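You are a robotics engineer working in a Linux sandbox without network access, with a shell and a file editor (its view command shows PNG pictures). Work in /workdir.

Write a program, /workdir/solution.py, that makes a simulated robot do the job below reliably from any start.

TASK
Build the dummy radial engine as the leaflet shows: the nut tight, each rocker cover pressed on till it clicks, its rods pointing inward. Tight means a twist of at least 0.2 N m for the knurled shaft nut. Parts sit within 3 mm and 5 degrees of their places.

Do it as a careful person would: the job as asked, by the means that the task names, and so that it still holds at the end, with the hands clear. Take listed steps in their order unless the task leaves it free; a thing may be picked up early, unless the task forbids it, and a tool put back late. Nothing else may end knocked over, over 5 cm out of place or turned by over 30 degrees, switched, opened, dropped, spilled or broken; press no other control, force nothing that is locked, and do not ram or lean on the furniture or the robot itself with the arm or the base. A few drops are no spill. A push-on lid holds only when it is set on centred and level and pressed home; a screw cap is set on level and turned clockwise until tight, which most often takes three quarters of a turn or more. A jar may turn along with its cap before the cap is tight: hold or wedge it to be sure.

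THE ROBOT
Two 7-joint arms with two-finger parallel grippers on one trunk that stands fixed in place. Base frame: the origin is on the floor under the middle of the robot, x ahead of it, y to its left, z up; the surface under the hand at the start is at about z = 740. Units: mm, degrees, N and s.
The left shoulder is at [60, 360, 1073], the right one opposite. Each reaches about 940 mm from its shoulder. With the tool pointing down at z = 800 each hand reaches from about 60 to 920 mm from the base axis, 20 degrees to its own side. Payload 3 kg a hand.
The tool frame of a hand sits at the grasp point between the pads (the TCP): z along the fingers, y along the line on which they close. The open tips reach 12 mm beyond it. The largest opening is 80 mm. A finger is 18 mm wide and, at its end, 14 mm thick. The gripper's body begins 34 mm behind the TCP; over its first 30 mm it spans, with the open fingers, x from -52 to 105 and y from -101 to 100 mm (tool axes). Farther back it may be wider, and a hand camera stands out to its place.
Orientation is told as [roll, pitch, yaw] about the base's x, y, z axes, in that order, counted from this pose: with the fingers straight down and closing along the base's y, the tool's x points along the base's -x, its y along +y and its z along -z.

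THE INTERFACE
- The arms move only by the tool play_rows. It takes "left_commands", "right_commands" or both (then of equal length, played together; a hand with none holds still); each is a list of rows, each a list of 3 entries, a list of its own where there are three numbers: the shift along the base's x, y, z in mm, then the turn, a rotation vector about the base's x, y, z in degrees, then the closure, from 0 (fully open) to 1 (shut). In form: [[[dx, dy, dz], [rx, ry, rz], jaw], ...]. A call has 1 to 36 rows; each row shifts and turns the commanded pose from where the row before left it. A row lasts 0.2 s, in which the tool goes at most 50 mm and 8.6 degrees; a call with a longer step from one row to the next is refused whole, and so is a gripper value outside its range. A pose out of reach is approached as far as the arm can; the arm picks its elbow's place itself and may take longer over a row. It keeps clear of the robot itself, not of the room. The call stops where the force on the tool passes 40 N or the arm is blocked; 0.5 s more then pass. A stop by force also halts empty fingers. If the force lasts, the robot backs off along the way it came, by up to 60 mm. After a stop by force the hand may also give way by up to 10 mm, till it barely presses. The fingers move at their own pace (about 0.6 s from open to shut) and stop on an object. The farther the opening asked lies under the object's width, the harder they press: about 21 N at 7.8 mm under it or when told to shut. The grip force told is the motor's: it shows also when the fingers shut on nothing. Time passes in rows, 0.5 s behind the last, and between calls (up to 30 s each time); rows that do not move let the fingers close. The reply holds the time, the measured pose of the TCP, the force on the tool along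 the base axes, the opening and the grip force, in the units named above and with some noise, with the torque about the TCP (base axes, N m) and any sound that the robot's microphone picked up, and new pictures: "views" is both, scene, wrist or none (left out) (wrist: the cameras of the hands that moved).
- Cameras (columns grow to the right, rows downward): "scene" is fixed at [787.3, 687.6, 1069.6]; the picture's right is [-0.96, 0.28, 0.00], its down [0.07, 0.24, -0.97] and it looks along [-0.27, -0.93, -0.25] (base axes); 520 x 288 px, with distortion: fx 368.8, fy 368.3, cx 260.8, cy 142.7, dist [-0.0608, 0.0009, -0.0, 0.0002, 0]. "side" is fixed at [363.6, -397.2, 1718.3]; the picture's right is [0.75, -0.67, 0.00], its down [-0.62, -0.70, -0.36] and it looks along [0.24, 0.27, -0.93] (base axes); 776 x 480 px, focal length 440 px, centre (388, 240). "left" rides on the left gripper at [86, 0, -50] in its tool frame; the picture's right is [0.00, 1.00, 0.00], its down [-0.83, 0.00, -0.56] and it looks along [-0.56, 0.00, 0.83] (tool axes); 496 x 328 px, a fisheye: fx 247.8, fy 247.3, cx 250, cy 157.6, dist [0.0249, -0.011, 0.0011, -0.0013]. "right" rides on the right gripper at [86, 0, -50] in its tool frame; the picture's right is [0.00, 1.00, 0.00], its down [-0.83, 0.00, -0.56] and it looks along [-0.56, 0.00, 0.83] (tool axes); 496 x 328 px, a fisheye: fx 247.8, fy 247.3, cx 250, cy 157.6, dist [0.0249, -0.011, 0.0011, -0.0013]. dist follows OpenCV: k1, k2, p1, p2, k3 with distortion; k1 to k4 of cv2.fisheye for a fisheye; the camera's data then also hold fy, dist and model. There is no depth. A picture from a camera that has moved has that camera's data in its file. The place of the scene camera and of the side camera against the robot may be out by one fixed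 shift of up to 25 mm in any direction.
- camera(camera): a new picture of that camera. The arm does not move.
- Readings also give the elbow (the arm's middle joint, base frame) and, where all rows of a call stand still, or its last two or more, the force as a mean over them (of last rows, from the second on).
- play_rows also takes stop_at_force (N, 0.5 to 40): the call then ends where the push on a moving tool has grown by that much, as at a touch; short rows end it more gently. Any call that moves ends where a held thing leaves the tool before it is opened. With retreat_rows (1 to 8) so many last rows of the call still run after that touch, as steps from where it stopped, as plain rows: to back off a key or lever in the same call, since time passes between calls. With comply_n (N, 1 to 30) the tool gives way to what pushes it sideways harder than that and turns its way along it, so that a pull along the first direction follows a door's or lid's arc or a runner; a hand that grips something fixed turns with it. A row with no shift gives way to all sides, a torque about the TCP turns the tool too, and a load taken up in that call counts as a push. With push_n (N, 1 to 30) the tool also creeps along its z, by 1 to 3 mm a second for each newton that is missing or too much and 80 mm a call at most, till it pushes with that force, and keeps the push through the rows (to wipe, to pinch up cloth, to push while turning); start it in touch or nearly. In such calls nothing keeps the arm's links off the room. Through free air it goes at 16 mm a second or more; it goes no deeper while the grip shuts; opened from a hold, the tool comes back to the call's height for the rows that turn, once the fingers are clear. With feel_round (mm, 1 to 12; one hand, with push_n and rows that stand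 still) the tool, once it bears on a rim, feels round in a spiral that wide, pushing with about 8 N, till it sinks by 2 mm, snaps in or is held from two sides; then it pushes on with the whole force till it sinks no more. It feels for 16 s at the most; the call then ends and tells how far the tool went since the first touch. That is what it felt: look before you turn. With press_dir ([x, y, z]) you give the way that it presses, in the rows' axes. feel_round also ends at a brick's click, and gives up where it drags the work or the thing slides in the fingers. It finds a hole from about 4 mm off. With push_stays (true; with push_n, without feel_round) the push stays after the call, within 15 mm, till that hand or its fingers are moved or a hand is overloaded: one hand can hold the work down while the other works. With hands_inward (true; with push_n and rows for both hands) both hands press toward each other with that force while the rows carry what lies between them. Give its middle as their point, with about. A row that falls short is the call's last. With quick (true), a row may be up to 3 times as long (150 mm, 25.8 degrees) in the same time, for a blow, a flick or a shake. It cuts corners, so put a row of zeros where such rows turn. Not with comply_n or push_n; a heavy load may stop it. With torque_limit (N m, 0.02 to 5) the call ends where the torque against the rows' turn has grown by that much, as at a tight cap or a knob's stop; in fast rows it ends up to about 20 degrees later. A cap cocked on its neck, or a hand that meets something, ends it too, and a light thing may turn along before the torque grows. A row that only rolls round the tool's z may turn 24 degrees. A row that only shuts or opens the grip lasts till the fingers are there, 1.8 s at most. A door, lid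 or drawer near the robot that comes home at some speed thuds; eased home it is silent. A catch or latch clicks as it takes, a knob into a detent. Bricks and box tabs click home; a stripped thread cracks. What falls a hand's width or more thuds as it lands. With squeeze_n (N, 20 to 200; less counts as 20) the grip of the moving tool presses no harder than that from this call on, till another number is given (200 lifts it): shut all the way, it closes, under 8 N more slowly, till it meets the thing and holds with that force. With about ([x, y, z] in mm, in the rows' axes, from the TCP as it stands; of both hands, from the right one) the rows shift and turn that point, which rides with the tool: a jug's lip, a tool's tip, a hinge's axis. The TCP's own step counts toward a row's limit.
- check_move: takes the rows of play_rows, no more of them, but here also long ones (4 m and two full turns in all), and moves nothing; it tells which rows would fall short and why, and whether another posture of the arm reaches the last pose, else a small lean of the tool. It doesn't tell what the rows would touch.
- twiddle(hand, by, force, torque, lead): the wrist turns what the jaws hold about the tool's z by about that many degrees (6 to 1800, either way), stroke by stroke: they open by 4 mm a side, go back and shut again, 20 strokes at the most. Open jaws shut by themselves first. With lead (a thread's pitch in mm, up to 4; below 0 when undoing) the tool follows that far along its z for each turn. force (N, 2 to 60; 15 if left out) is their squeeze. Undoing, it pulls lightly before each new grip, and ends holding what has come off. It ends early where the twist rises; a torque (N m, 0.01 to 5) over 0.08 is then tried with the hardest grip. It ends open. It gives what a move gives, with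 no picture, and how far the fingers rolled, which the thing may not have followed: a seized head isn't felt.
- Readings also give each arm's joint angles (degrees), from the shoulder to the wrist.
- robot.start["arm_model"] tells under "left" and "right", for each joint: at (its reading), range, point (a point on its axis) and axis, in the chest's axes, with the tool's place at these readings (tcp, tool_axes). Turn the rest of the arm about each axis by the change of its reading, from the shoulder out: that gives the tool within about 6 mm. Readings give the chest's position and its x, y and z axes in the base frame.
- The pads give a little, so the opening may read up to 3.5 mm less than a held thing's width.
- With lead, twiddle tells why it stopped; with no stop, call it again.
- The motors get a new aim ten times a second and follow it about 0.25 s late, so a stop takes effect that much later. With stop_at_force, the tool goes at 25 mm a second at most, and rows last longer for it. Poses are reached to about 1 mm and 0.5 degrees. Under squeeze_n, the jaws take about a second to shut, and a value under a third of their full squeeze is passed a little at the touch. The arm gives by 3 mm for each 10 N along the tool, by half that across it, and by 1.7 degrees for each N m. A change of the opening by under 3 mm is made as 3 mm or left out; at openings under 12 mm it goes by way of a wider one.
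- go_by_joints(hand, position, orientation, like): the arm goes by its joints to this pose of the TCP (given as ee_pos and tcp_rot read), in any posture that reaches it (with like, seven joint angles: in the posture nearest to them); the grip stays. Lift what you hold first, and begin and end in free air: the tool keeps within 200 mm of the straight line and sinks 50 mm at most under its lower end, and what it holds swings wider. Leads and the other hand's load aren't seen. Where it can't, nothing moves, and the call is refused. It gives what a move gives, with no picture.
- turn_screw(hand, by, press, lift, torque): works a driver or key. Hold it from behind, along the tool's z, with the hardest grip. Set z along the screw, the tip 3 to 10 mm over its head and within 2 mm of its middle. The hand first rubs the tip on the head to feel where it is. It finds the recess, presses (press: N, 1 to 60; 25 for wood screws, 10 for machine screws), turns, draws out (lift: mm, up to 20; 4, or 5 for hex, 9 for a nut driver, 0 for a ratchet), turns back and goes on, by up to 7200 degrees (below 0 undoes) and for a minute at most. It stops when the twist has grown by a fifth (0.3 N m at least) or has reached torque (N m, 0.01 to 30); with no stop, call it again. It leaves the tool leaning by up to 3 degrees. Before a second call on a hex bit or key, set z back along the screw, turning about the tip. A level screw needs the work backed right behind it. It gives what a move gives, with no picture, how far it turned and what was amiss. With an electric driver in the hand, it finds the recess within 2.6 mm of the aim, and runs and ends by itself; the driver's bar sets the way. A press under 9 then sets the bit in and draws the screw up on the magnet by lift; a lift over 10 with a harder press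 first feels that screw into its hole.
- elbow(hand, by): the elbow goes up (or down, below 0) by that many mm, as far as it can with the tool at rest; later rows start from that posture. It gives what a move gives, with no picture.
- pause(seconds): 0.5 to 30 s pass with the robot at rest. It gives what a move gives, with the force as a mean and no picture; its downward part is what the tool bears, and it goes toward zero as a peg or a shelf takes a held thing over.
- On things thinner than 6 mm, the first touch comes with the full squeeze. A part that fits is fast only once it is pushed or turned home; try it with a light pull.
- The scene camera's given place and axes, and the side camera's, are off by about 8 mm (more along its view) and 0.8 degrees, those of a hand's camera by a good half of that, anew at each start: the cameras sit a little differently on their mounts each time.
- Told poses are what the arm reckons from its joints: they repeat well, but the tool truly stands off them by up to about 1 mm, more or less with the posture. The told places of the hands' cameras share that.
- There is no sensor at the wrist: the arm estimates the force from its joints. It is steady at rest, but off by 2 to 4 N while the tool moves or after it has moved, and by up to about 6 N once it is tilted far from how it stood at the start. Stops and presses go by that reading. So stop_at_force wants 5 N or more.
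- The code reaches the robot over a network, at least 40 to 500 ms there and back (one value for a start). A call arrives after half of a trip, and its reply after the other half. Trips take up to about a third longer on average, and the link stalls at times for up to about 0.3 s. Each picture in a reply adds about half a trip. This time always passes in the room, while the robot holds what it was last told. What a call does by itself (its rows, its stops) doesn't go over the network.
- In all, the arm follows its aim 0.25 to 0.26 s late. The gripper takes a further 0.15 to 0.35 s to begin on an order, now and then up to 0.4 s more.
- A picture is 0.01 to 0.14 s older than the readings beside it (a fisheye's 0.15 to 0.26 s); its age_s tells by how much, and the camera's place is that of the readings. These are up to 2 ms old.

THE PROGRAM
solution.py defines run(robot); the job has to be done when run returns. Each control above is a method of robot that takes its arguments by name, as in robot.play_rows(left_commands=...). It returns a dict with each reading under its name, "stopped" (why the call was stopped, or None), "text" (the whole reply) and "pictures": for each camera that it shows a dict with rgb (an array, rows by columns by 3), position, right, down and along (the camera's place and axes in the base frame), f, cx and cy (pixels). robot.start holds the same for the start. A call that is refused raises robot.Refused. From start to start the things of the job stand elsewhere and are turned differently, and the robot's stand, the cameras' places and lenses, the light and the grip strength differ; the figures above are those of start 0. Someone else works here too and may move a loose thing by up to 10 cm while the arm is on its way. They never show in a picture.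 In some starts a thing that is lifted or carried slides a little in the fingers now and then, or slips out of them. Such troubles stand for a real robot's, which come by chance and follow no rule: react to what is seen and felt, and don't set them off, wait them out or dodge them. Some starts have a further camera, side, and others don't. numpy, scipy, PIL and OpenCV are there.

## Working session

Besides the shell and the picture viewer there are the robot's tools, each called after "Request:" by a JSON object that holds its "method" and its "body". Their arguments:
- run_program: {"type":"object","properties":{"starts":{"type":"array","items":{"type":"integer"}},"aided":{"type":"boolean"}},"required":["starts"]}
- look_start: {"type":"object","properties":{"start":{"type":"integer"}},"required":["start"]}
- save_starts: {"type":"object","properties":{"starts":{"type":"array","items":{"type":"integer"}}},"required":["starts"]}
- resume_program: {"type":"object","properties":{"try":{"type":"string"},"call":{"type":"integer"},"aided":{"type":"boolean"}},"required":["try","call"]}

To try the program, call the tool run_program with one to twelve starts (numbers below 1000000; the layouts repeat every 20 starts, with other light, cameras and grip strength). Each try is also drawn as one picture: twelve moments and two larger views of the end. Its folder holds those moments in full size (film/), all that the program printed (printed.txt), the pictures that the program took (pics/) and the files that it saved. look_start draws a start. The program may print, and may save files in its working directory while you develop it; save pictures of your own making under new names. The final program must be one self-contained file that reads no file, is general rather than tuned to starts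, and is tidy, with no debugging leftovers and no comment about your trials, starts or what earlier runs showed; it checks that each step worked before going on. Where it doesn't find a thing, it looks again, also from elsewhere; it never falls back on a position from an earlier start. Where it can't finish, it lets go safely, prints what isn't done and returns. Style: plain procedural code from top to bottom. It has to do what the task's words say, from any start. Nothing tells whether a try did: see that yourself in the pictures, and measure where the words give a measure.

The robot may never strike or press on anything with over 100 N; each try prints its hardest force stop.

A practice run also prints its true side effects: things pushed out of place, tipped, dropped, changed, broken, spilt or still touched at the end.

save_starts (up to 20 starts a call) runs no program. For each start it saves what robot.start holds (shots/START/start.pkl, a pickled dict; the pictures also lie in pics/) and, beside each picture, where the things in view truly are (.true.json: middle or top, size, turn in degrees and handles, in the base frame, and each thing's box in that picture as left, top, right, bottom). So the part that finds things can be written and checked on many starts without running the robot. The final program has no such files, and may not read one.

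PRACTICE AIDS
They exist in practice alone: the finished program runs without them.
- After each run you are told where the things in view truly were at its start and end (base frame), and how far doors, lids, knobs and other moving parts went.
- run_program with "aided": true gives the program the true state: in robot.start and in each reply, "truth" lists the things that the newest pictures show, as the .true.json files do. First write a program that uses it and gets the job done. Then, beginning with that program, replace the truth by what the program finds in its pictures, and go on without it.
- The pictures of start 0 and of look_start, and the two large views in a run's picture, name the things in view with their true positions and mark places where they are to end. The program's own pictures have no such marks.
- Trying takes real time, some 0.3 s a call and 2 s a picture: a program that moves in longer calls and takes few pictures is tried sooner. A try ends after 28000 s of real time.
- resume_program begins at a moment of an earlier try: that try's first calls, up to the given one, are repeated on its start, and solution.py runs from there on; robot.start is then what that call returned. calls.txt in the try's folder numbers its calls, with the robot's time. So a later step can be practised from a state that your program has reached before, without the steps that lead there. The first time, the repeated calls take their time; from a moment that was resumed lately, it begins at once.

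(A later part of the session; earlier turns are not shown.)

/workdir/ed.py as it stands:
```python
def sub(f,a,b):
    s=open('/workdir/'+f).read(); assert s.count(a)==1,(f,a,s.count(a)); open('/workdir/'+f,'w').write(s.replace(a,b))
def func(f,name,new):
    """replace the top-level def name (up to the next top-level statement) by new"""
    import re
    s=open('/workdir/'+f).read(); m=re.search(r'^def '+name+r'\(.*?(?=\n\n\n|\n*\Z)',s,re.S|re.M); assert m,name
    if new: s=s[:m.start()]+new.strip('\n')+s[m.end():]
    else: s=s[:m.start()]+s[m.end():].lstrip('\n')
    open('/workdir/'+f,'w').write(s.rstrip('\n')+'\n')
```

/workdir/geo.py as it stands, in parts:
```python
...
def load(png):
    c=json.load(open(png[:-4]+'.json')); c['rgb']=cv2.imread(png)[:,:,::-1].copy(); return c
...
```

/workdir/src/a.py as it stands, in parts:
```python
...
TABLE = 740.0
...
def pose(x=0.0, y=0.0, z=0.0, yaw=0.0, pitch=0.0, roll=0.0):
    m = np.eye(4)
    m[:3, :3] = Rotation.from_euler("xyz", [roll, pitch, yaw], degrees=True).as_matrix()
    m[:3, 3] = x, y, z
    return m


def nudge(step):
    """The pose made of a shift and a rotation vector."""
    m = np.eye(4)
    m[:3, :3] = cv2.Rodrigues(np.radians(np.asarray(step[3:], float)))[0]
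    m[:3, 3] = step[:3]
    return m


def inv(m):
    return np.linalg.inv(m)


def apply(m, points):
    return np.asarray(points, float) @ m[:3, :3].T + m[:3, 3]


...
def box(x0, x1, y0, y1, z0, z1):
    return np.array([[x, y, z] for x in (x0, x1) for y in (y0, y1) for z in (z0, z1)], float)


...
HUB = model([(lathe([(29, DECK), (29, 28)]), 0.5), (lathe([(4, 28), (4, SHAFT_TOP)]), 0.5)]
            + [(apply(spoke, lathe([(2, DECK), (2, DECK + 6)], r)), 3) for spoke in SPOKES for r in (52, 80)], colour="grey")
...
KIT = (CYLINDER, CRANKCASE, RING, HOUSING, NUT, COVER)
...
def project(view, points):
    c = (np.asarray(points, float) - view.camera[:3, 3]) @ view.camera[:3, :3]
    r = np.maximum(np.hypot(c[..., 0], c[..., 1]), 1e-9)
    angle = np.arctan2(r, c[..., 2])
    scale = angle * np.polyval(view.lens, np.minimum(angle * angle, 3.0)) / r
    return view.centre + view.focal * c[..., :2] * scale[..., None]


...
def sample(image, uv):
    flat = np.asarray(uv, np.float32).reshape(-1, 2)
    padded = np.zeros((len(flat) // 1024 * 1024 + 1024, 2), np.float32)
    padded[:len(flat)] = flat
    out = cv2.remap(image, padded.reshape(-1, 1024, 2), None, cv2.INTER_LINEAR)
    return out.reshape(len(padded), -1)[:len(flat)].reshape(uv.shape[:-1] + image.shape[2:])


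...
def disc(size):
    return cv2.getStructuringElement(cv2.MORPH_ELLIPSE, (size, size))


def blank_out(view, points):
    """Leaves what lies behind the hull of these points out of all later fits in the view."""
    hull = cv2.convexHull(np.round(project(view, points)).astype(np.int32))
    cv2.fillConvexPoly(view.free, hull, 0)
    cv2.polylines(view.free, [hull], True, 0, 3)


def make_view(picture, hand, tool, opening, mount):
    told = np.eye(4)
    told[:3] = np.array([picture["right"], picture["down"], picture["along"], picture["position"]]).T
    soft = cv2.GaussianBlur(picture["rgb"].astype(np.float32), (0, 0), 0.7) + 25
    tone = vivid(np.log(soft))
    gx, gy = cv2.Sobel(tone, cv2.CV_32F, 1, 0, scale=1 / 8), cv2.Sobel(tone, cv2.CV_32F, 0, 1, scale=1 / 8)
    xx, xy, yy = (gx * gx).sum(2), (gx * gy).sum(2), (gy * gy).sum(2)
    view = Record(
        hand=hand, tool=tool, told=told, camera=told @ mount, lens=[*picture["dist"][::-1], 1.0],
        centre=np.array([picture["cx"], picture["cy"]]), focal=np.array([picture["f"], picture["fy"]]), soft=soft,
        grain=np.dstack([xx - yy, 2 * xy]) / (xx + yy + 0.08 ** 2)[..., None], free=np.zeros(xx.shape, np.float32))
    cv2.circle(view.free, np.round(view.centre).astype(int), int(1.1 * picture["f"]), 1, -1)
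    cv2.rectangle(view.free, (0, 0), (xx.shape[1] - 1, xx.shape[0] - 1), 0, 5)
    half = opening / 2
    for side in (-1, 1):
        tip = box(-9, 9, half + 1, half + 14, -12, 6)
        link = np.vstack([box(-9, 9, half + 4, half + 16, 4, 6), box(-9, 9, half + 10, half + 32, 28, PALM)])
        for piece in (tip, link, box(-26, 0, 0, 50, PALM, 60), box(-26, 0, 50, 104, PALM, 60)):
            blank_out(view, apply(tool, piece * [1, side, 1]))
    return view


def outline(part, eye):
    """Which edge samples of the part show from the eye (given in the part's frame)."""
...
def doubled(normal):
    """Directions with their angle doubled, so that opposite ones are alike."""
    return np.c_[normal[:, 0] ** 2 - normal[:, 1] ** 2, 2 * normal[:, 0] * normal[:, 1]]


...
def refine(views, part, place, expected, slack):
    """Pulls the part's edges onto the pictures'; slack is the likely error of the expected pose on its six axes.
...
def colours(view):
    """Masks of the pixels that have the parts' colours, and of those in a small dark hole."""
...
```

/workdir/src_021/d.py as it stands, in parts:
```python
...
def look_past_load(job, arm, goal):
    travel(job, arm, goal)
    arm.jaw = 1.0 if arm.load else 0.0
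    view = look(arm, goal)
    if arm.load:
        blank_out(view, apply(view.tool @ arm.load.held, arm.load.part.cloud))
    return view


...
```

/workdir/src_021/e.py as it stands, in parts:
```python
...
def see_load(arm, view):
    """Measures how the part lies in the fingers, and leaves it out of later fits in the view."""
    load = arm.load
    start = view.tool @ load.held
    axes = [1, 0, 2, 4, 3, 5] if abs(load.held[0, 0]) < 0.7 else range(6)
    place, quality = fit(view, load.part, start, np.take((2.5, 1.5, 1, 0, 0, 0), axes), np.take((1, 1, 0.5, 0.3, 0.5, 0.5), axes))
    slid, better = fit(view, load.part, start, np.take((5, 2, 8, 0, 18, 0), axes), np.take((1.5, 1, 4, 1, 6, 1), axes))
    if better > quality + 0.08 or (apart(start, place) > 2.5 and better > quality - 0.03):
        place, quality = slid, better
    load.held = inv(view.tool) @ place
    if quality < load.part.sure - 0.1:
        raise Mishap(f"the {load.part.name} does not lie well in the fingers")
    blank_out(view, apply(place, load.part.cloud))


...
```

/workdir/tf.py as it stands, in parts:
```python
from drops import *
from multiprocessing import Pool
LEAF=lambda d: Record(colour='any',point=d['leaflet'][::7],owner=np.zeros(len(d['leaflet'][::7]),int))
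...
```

View /workdir/v/m1.png

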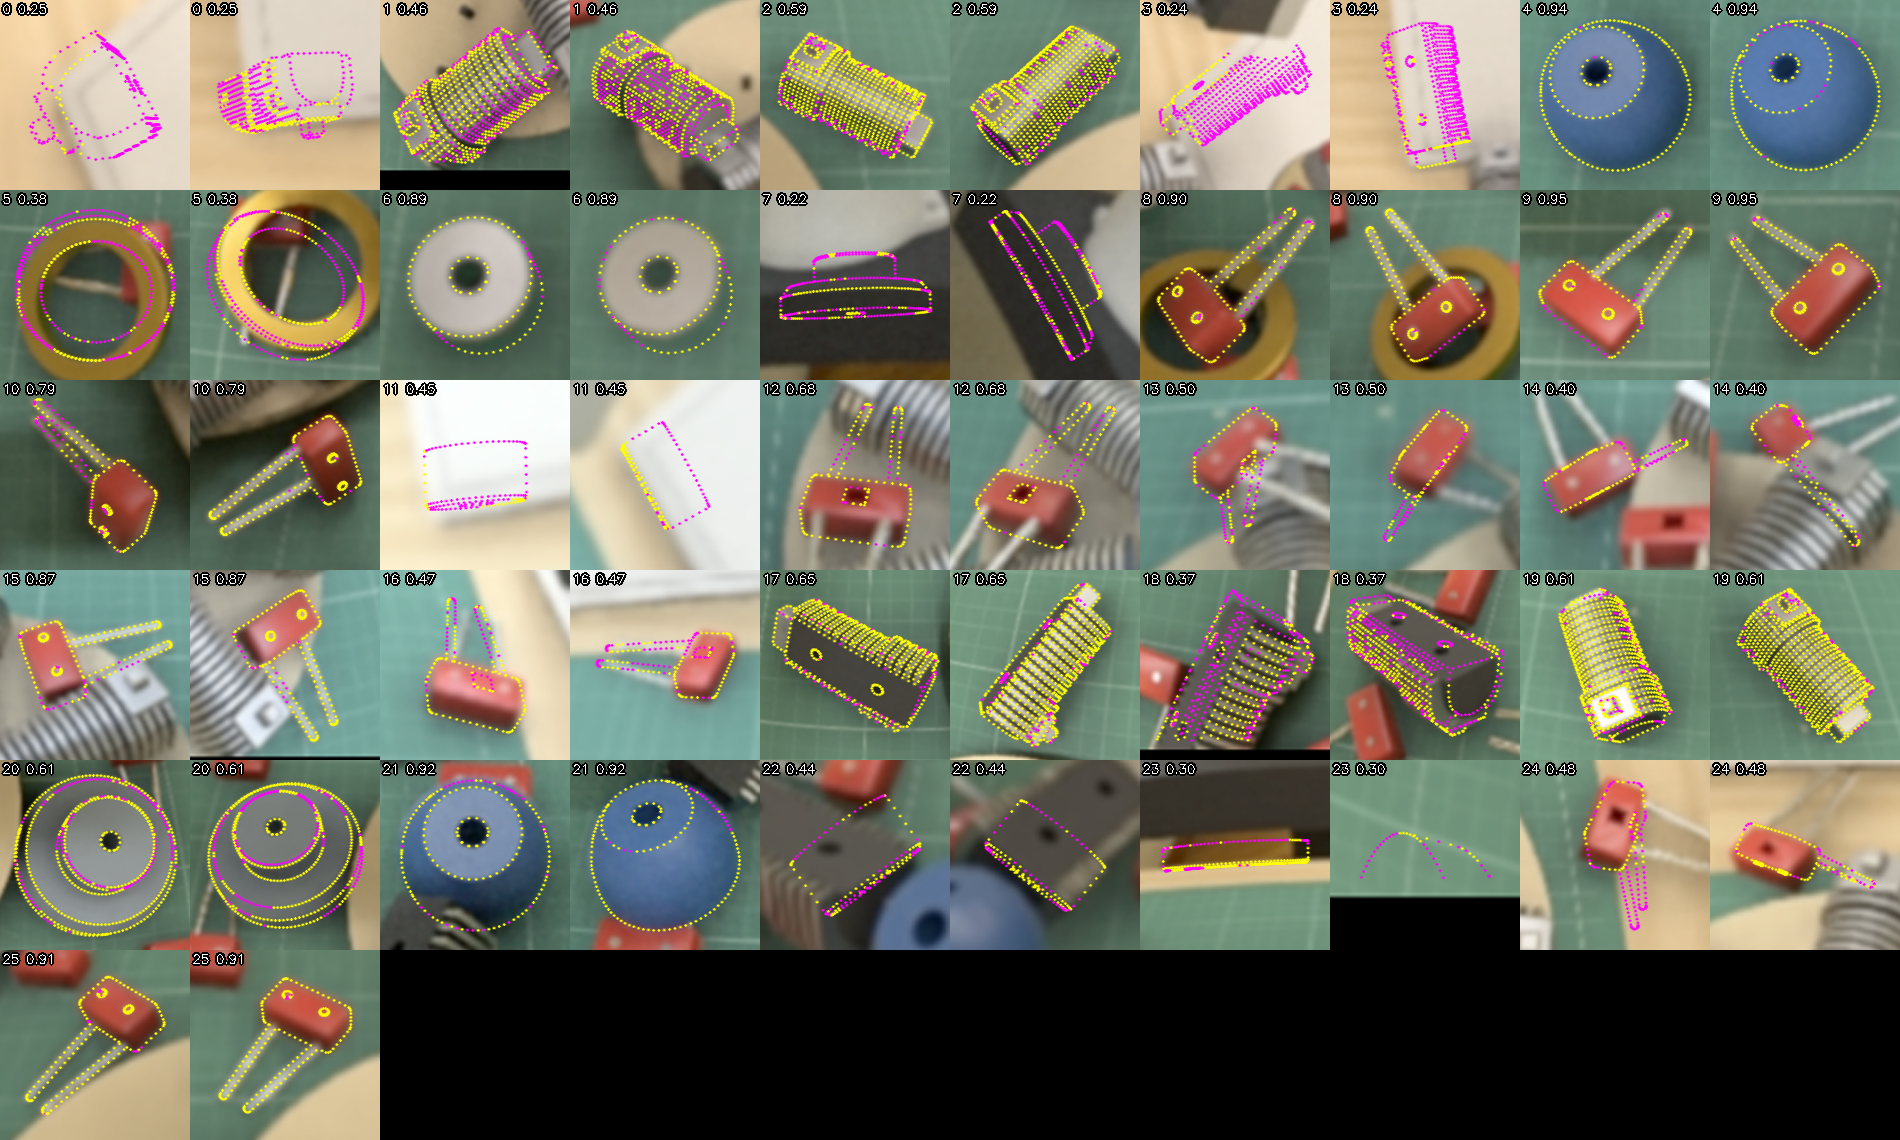

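```bash
cd /workdir; export OMP_NUM_THREADS=1 OPENBLAS_NUM_THREADS=1
cat > src/a2.py <<'E'
# Finding a part that has fallen

def lattice(*axes):
    return np.stack(np.meshgrid(*axes, indexing="ij"), -1).reshape(-1, len(axes))


def evidence(view, part, known):
    """Per pixel: 1 where it has the part's colour, -1 where it hasn't, 0 where a known thing may have given it."""
    mask = cv2.morphologyEx(colours(view)[part.colour].astype(np.uint8), cv2.MORPH_OPEN, disc(5))
    unexplained = view.free.copy()
    for points in known:
        blank_out(view, points, unexplained)
    return np.where(mask, unexplained, -view.free)


def likely_spots(views, part, known, axes):
    """Yields the places, on a lattice with these axes, where the views agree that the part's colour fills the space."""
    points, votes, total = lattice(*axes), 0.0, 1e-5
    for view in views:
        uv, weight = project(view, points), 1 / ((points - view.camera[:3, 3]) ** 2).sum(1)
        votes, total = votes + weight * sample(evidence(view, part, known), uv), total + weight * sample(view.free, uv)
    solid, radius = np.clip(votes / total - 0.1, 0, 1), np.linalg.norm(part.core - part.core.mean(0), axis=1).max() + 8
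    score = gaussian_filter(solid.reshape([len(axis) for axis in axes]), 7 / (axes[0][1] - axes[0][0]), mode="constant").ravel()
    while score.max() > 0.1:
        spot = peak = points[score.argmax()]
        for _ in range(5):
            spot = np.average(points, axis=0, weights=solid ** 2 * (np.linalg.norm(points - spot, axis=1) < radius) + 1e-12)
        score[np.linalg.norm(points[:, None] - [spot, peak], axis=2).min(1) < radius] = 0
        yield spot


def rank(views, part, places, step, outlines):
    """The poses, each shifted by up to three steps, in the order of their agreement with the views; no two alike."""
    shifts, middle = lattice(*[step * np.arange(-3, 4)] * 3), apply(places[0], part.core.mean(0))
    moves = [(project(view, middle + shifts) - project(view, middle))[:, None].astype(np.float32) for view in views]
    hazes, scored = [cv2.GaussianBlur(view.grain, (0, 0), 0.55 * step) for view in views], []
    for place in places:
        score = -0.1 * np.maximum(TABLE - step - apply(place, part.cloud)[:, 2].min() - shifts[:, 2], 0)
        for view, move, haze in zip(views, moves, hazes):
            eye = apply(inv(place), view.camera[:3, 3]) - part.middle
            key = tuple(np.round(5 * eye / np.linalg.norm(eye)))
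            if key not in outlines:
                keep = outline(part, eye + part.middle)
                keep = keep[np.searchsorted(np.cumsum(part.weight[keep]), np.arange(0.5, 64) / 64 * part.weight[keep].sum())]
                outlines[key] = np.vstack([part.point[keep], part.point[keep] + 0.1 * part.tangent[keep], part.core])
            uv = project(view, apply(place, outlines[key])).astype(np.float32)
            along = uv[64:128] - uv[:64]
            expected = -doubled(along / np.maximum(np.linalg.norm(along, axis=1, keepdims=True), 0.05)).ravel() / 64
            score += sample(haze, uv[:64] + move).reshape(len(shifts), -1) @ expected + BODY * sample(view.body, uv[128:] + move).mean(1)
        scored.append((score.max(), pose(*shifts[score.argmax()]) @ place))
    kept, marks = [], np.array([(-30, 0, 0), (0, 0, 30), (0, 0, 0)])[not part.keyed:]
    for _, place in sorted(scored, key=lambda entry: -entry[0]):
        if len(kept) < 25 * step and all(np.abs(apply(place, marks) - other).max() > 3 * step for _, other in kept):
            kept.append((place, apply(place, marks)))
    return [place for place, _ in kept]


BODY = 0.15


def find_fallen(views, part, known, spot):
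    """The pose of a part that lies any way up near this spot, and the fit's quality."""
    centre, outlines, axes = pose(*part.core.mean(0)), {}, np.array([1, 1, 1, 1, 1, part.keyed])
    for view in views:
        view.body = evidence(view, part, known)
    places = [pose(*spot, yaw) @ pose(pitch=pitch) @ pose(yaw=spin - yaw) @ inv(centre)
              for pitch in range(0, 181, 15) for yaw in np.linspace(0, 360, int(24 * np.sin(np.radians(pitch))) + 2)[1:]
              for spin in range(0, 360, 15 if part.keyed else 360)]
    places = rank(views, part, places, 3.5, outlines)
    for step, lean in ((1.8, 7), (1, 3)):
        leans = [centre @ nudge([0, 0, 0, *turn]) @ inv(centre)
                 for turn in np.unique(lattice(*[(-lean, 0, lean)] * 3) * axes[3:], axis=0)]
        places = rank(views, part, [place @ turn for place in places for turn in leans], step, outlines)
    fits, slack = [], axes * (2, 2, 2, 4, 4, 4)
    for place in places:
        place = refine(views, part, place, place, slack)[0]
        fits.append((place, np.mean([refine([view], part, place, place, slack / 4)[1] for view in views])))
    return fits
E
python3 - <<'E'
from ed import *
func('src/a.py','blank_out','''
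def blank_out(view, points, mask):
    """Clears the hull of these points in a mask of the view; what is cleared in view.free is left out of all fits."""
    hull = cv2.convexHull(np.round(project(view, points)).astype(np.int32))
    cv2.fillConvexPoly(mask, hull, 0)
    cv2.polylines(mask, [hull], True, 0, 3)
''')
sub('src/a.py',"blank_out(view, apply(tool, piece * [1, side, 1]))","blank_out(view, apply(tool, piece * [1, side, 1]), view.free)")
sub('src/d.py',"arm.load.part.cloud))","arm.load.part.cloud), view.free)")
sub('src/e.py',"apply(place, load.part.cloud))","apply(place, load.part.cloud), view.free)")
s=open('tf.py').read()
a=s.index("        known=");b=s.index("        other=")
s=s[:a]+'''        things=[(HUB,d['plate'])]+[(KIT[k],d['plate']@s) for k,s in d['mounted']]+[(KIT[k],p) for k,p in d['loose']]+extra
        known=[apply(at,o.point[o.owner==k]) for o,at in things if o.colour==part.colour for k in np.unique(o.owner)]+[(d['leaflet'][::7,None]+[(-8,-30,0),(-8,30,0)]).reshape(-1,3)]
        c=d['centre']; ax=[np.arange(max(c[0]-180,d['mat'][0,0]-20),c[0]+180,4.),np.arange(c[1]-220,c[1]+220,4.),np.arange(TABLE+2,TABLE+90,4.)]
        S=list(itertools.islice(likely_spots(V,part,known,ax),3)); t1=time.time()
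        if not S: print(i,'none'); continue
        for n,s in enumerate(S):
            W=sorted(V,key=lambda v:np.linalg.norm(v.camera[:3,3]-s)/(sample(v.free,project(v,s+box(-20,20,-20,20,0,0))).mean()+.01))[:4]
            F=find_fallen(W,part,known,s); q=np.array([f[1] for f in F]); k=q.argmax(); p=F[k][0]
            if q[k]>part.sure-.07: break
            print('  miss',i,s,q[k])
        S[0]=s
'''+s[b:]
s=s.replace("from drops import *","from drops import *\nimport itertools")
open('tf.py','w').write(s)
E
time python3 tf.py | sort -n
```

```text
  miss 14 [515.68 -56.65 751.74] 0.49057003189088416
  miss 22 [ 461.95 -155.21  821.53] 0.34290482926202925
  miss 22 [ 462.32 -174.25  821.59] 0.3462286582296685
  miss 23 [498.72 -32.98 821.68] 0.4506525092432492
  miss 6 [ 381.61 -260.49  813.78] 0.35374202424987333
  miss 7 [ 406.93 -290.09  745.54] 0.28448991771491633
  miss 7 [ 507.05 -282.32  745.24] 0.32193603633567247
  miss 7 [ 569.03 -398.27  752.9 ] 0.37821526202874817
0 cylinder spots 3 [ 635.78 -219.33  772.5 ] off [-1.63 -0.43 -3.44] q 0.63 rank 0 other 0.42 tilt 1 low 19.3 t 1 19
1 cylinder spots 3 [735.33 -44.83 754.89] off [ 5.08 -0.11 -5.44] q 0.68 rank 0 other 0.37 tilt 0 low -0.2 t 0 20
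2 cylinder spots 3 [541.01 -18.28 756.12] off [-1.7   0.82 -6.96] q 0.56 rank 0 other 0.42 tilt 1 low -0.7 t 0 19
3 cylinder spots 2 [ 606.08 -102.41  776.77] off [  0.14 -17.28  -4.01] q 0.41 rank 1 other 0.33 tilt 26 low 8.3 t 0 19
4 gear housing spots 3 [462.57 173.76 753.92] off [ 0.78 -0.57 -2.57] q 0.94 rank 0 other 0.58 tilt 1 low 0.1 t 0 3
5 ignition ring spots 3 [ 596.35 -339.81  752.21] off [10.87 -5.7  -0.24] q 0.92 rank 0 other 0.88 tilt 17 low -1.2 t 0 3
6 shaft nut spots 3 [ 546.29 -367.68  753.41] off [-0.43 -0.1  -6.56] q 0.88 rank 1 other 0.85 tilt 178 low -0.7 t 0 5
7 crankcase front spots 3 [ 406.93 -290.09  745.54] off [ 5.3  13.89 18.88] q 0.28 rank 2 other 0.20 tilt 143 low -1.2 t 0 11
8 rocker cover spots 1 [ 599.82 -347.7   752.97] off [2.89 3.34 3.17] q 0.89 rank 0 other 0.49 tilt 43 low 2.1 t 0 15
9 rocker cover spots 1 [ 506.98 -205.14  749.49] off [ 0.48  1.99 -3.43] q 0.95 rank 0 other 0.73 tilt 1 low -0.2 t 0 15
10 rocker cover spots 1 [ 690.62 -243.89  760.71] off [-0.34  0.02 -5.1 ] q 0.80 rank 0 other 0.58 tilt 90 low 0.5 t 0 15
11 shaft nut spots 3 [ 582.98 -286.33  747.19] off [4.06 1.31 4.11] q 0.59 rank 4 other 0.57 tilt 133 low -2.7 t 0 3
12 rocker cover spots 3 [553.87 -75.33 769.55] off [-0.07 -1.74 -0.4 ] q 0.80 rank 0 other 0.66 tilt 153 low 20.8 t 0 15
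13 rocker cover spots 3 [ 506.59 -149.    751.02] off [-1.79  0.01 -4.74] q 0.83 rank 0 other 0.80 tilt 1 low 0.1 t 0 15
14 rocker cover spots 1 [515.68 -56.65 751.74] off [ 2.87  3.68 -5.81] q 0.49 rank 10 other 0.46 tilt 165 low -2.9 t 0 15
15 rocker cover spots 3 [ 702.59 -124.77  765.7 ] off [-2.48 -0.43 -0.3 ] q 0.85 rank 0 other 0.53 tilt 2 low 18.8 t 0 15
16 rocker cover spots 2 [770.02  56.97 749.32] off [ 1.8   2.71 -3.78] q 0.69 rank 3 other 0.61 tilt 3 low -1.3 t 0 15
17 cylinder spots 3 [ 471.75 -139.68  757.22] off [-0.46  1.04 -1.11] q 0.65 rank 0 other 0.36 tilt 131 low -0.1 t 0 19
18 cylinder spots 3 [ 460.71 -279.2   758.81] off [-3.52 -2.25 -3.39] q 0.73 rank 0 other 0.40 tilt 143 low -0.5 t 0 19
19 cylinder spots 3 [546.63  37.39 755.92] off [-0.91  2.58 -7.07] q 0.62 rank 0 other 0.44 tilt 0 low -0.8 t 0 19
20 crankcase front spots 3 [ 584.46 -263.37  760.85] off [-0.41 -5.3  -8.6 ] q 0.76 rank 0 other 0.55 tilt 4 low -0.4 t 0 3
21 gear housing spots 3 [ 504.49 -298.83  758.31] off [-1.46 -0.78  0.36] q 0.92 rank 0 other 0.56 tilt 13 low 2.9 t 0 3
22 shaft nut spots 3 [ 627.   -246.16  759.81] off [-1.38  0.99 -6.74] q 0.74 rank 0 other 0.72 tilt 89 low 0.0 t 0 7
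23 ignition ring spots 2 [670.99 108.14 746.56] off [-17.05   3.19  -2.64] q 0.94 rank 1 other 0.90 tilt 178 low -1.9 t 0 6
24 rocker cover spots 3 [735.97 -92.98 750.64] off [ 1.86  0.92 -4.58] q 0.77 rank 0 other 0.63 tilt 177 low -0.8 t 0 15
25 rocker cover spots 3 [ 490.11 -203.76  749.36] off [-1.11 -0.16 -3.54] q 0.91 rank 0 other 0.71 tilt 0 low -0.3 t 0 15
real	3m10.566s
user	5m35.982s
sys	0m0.663s
```

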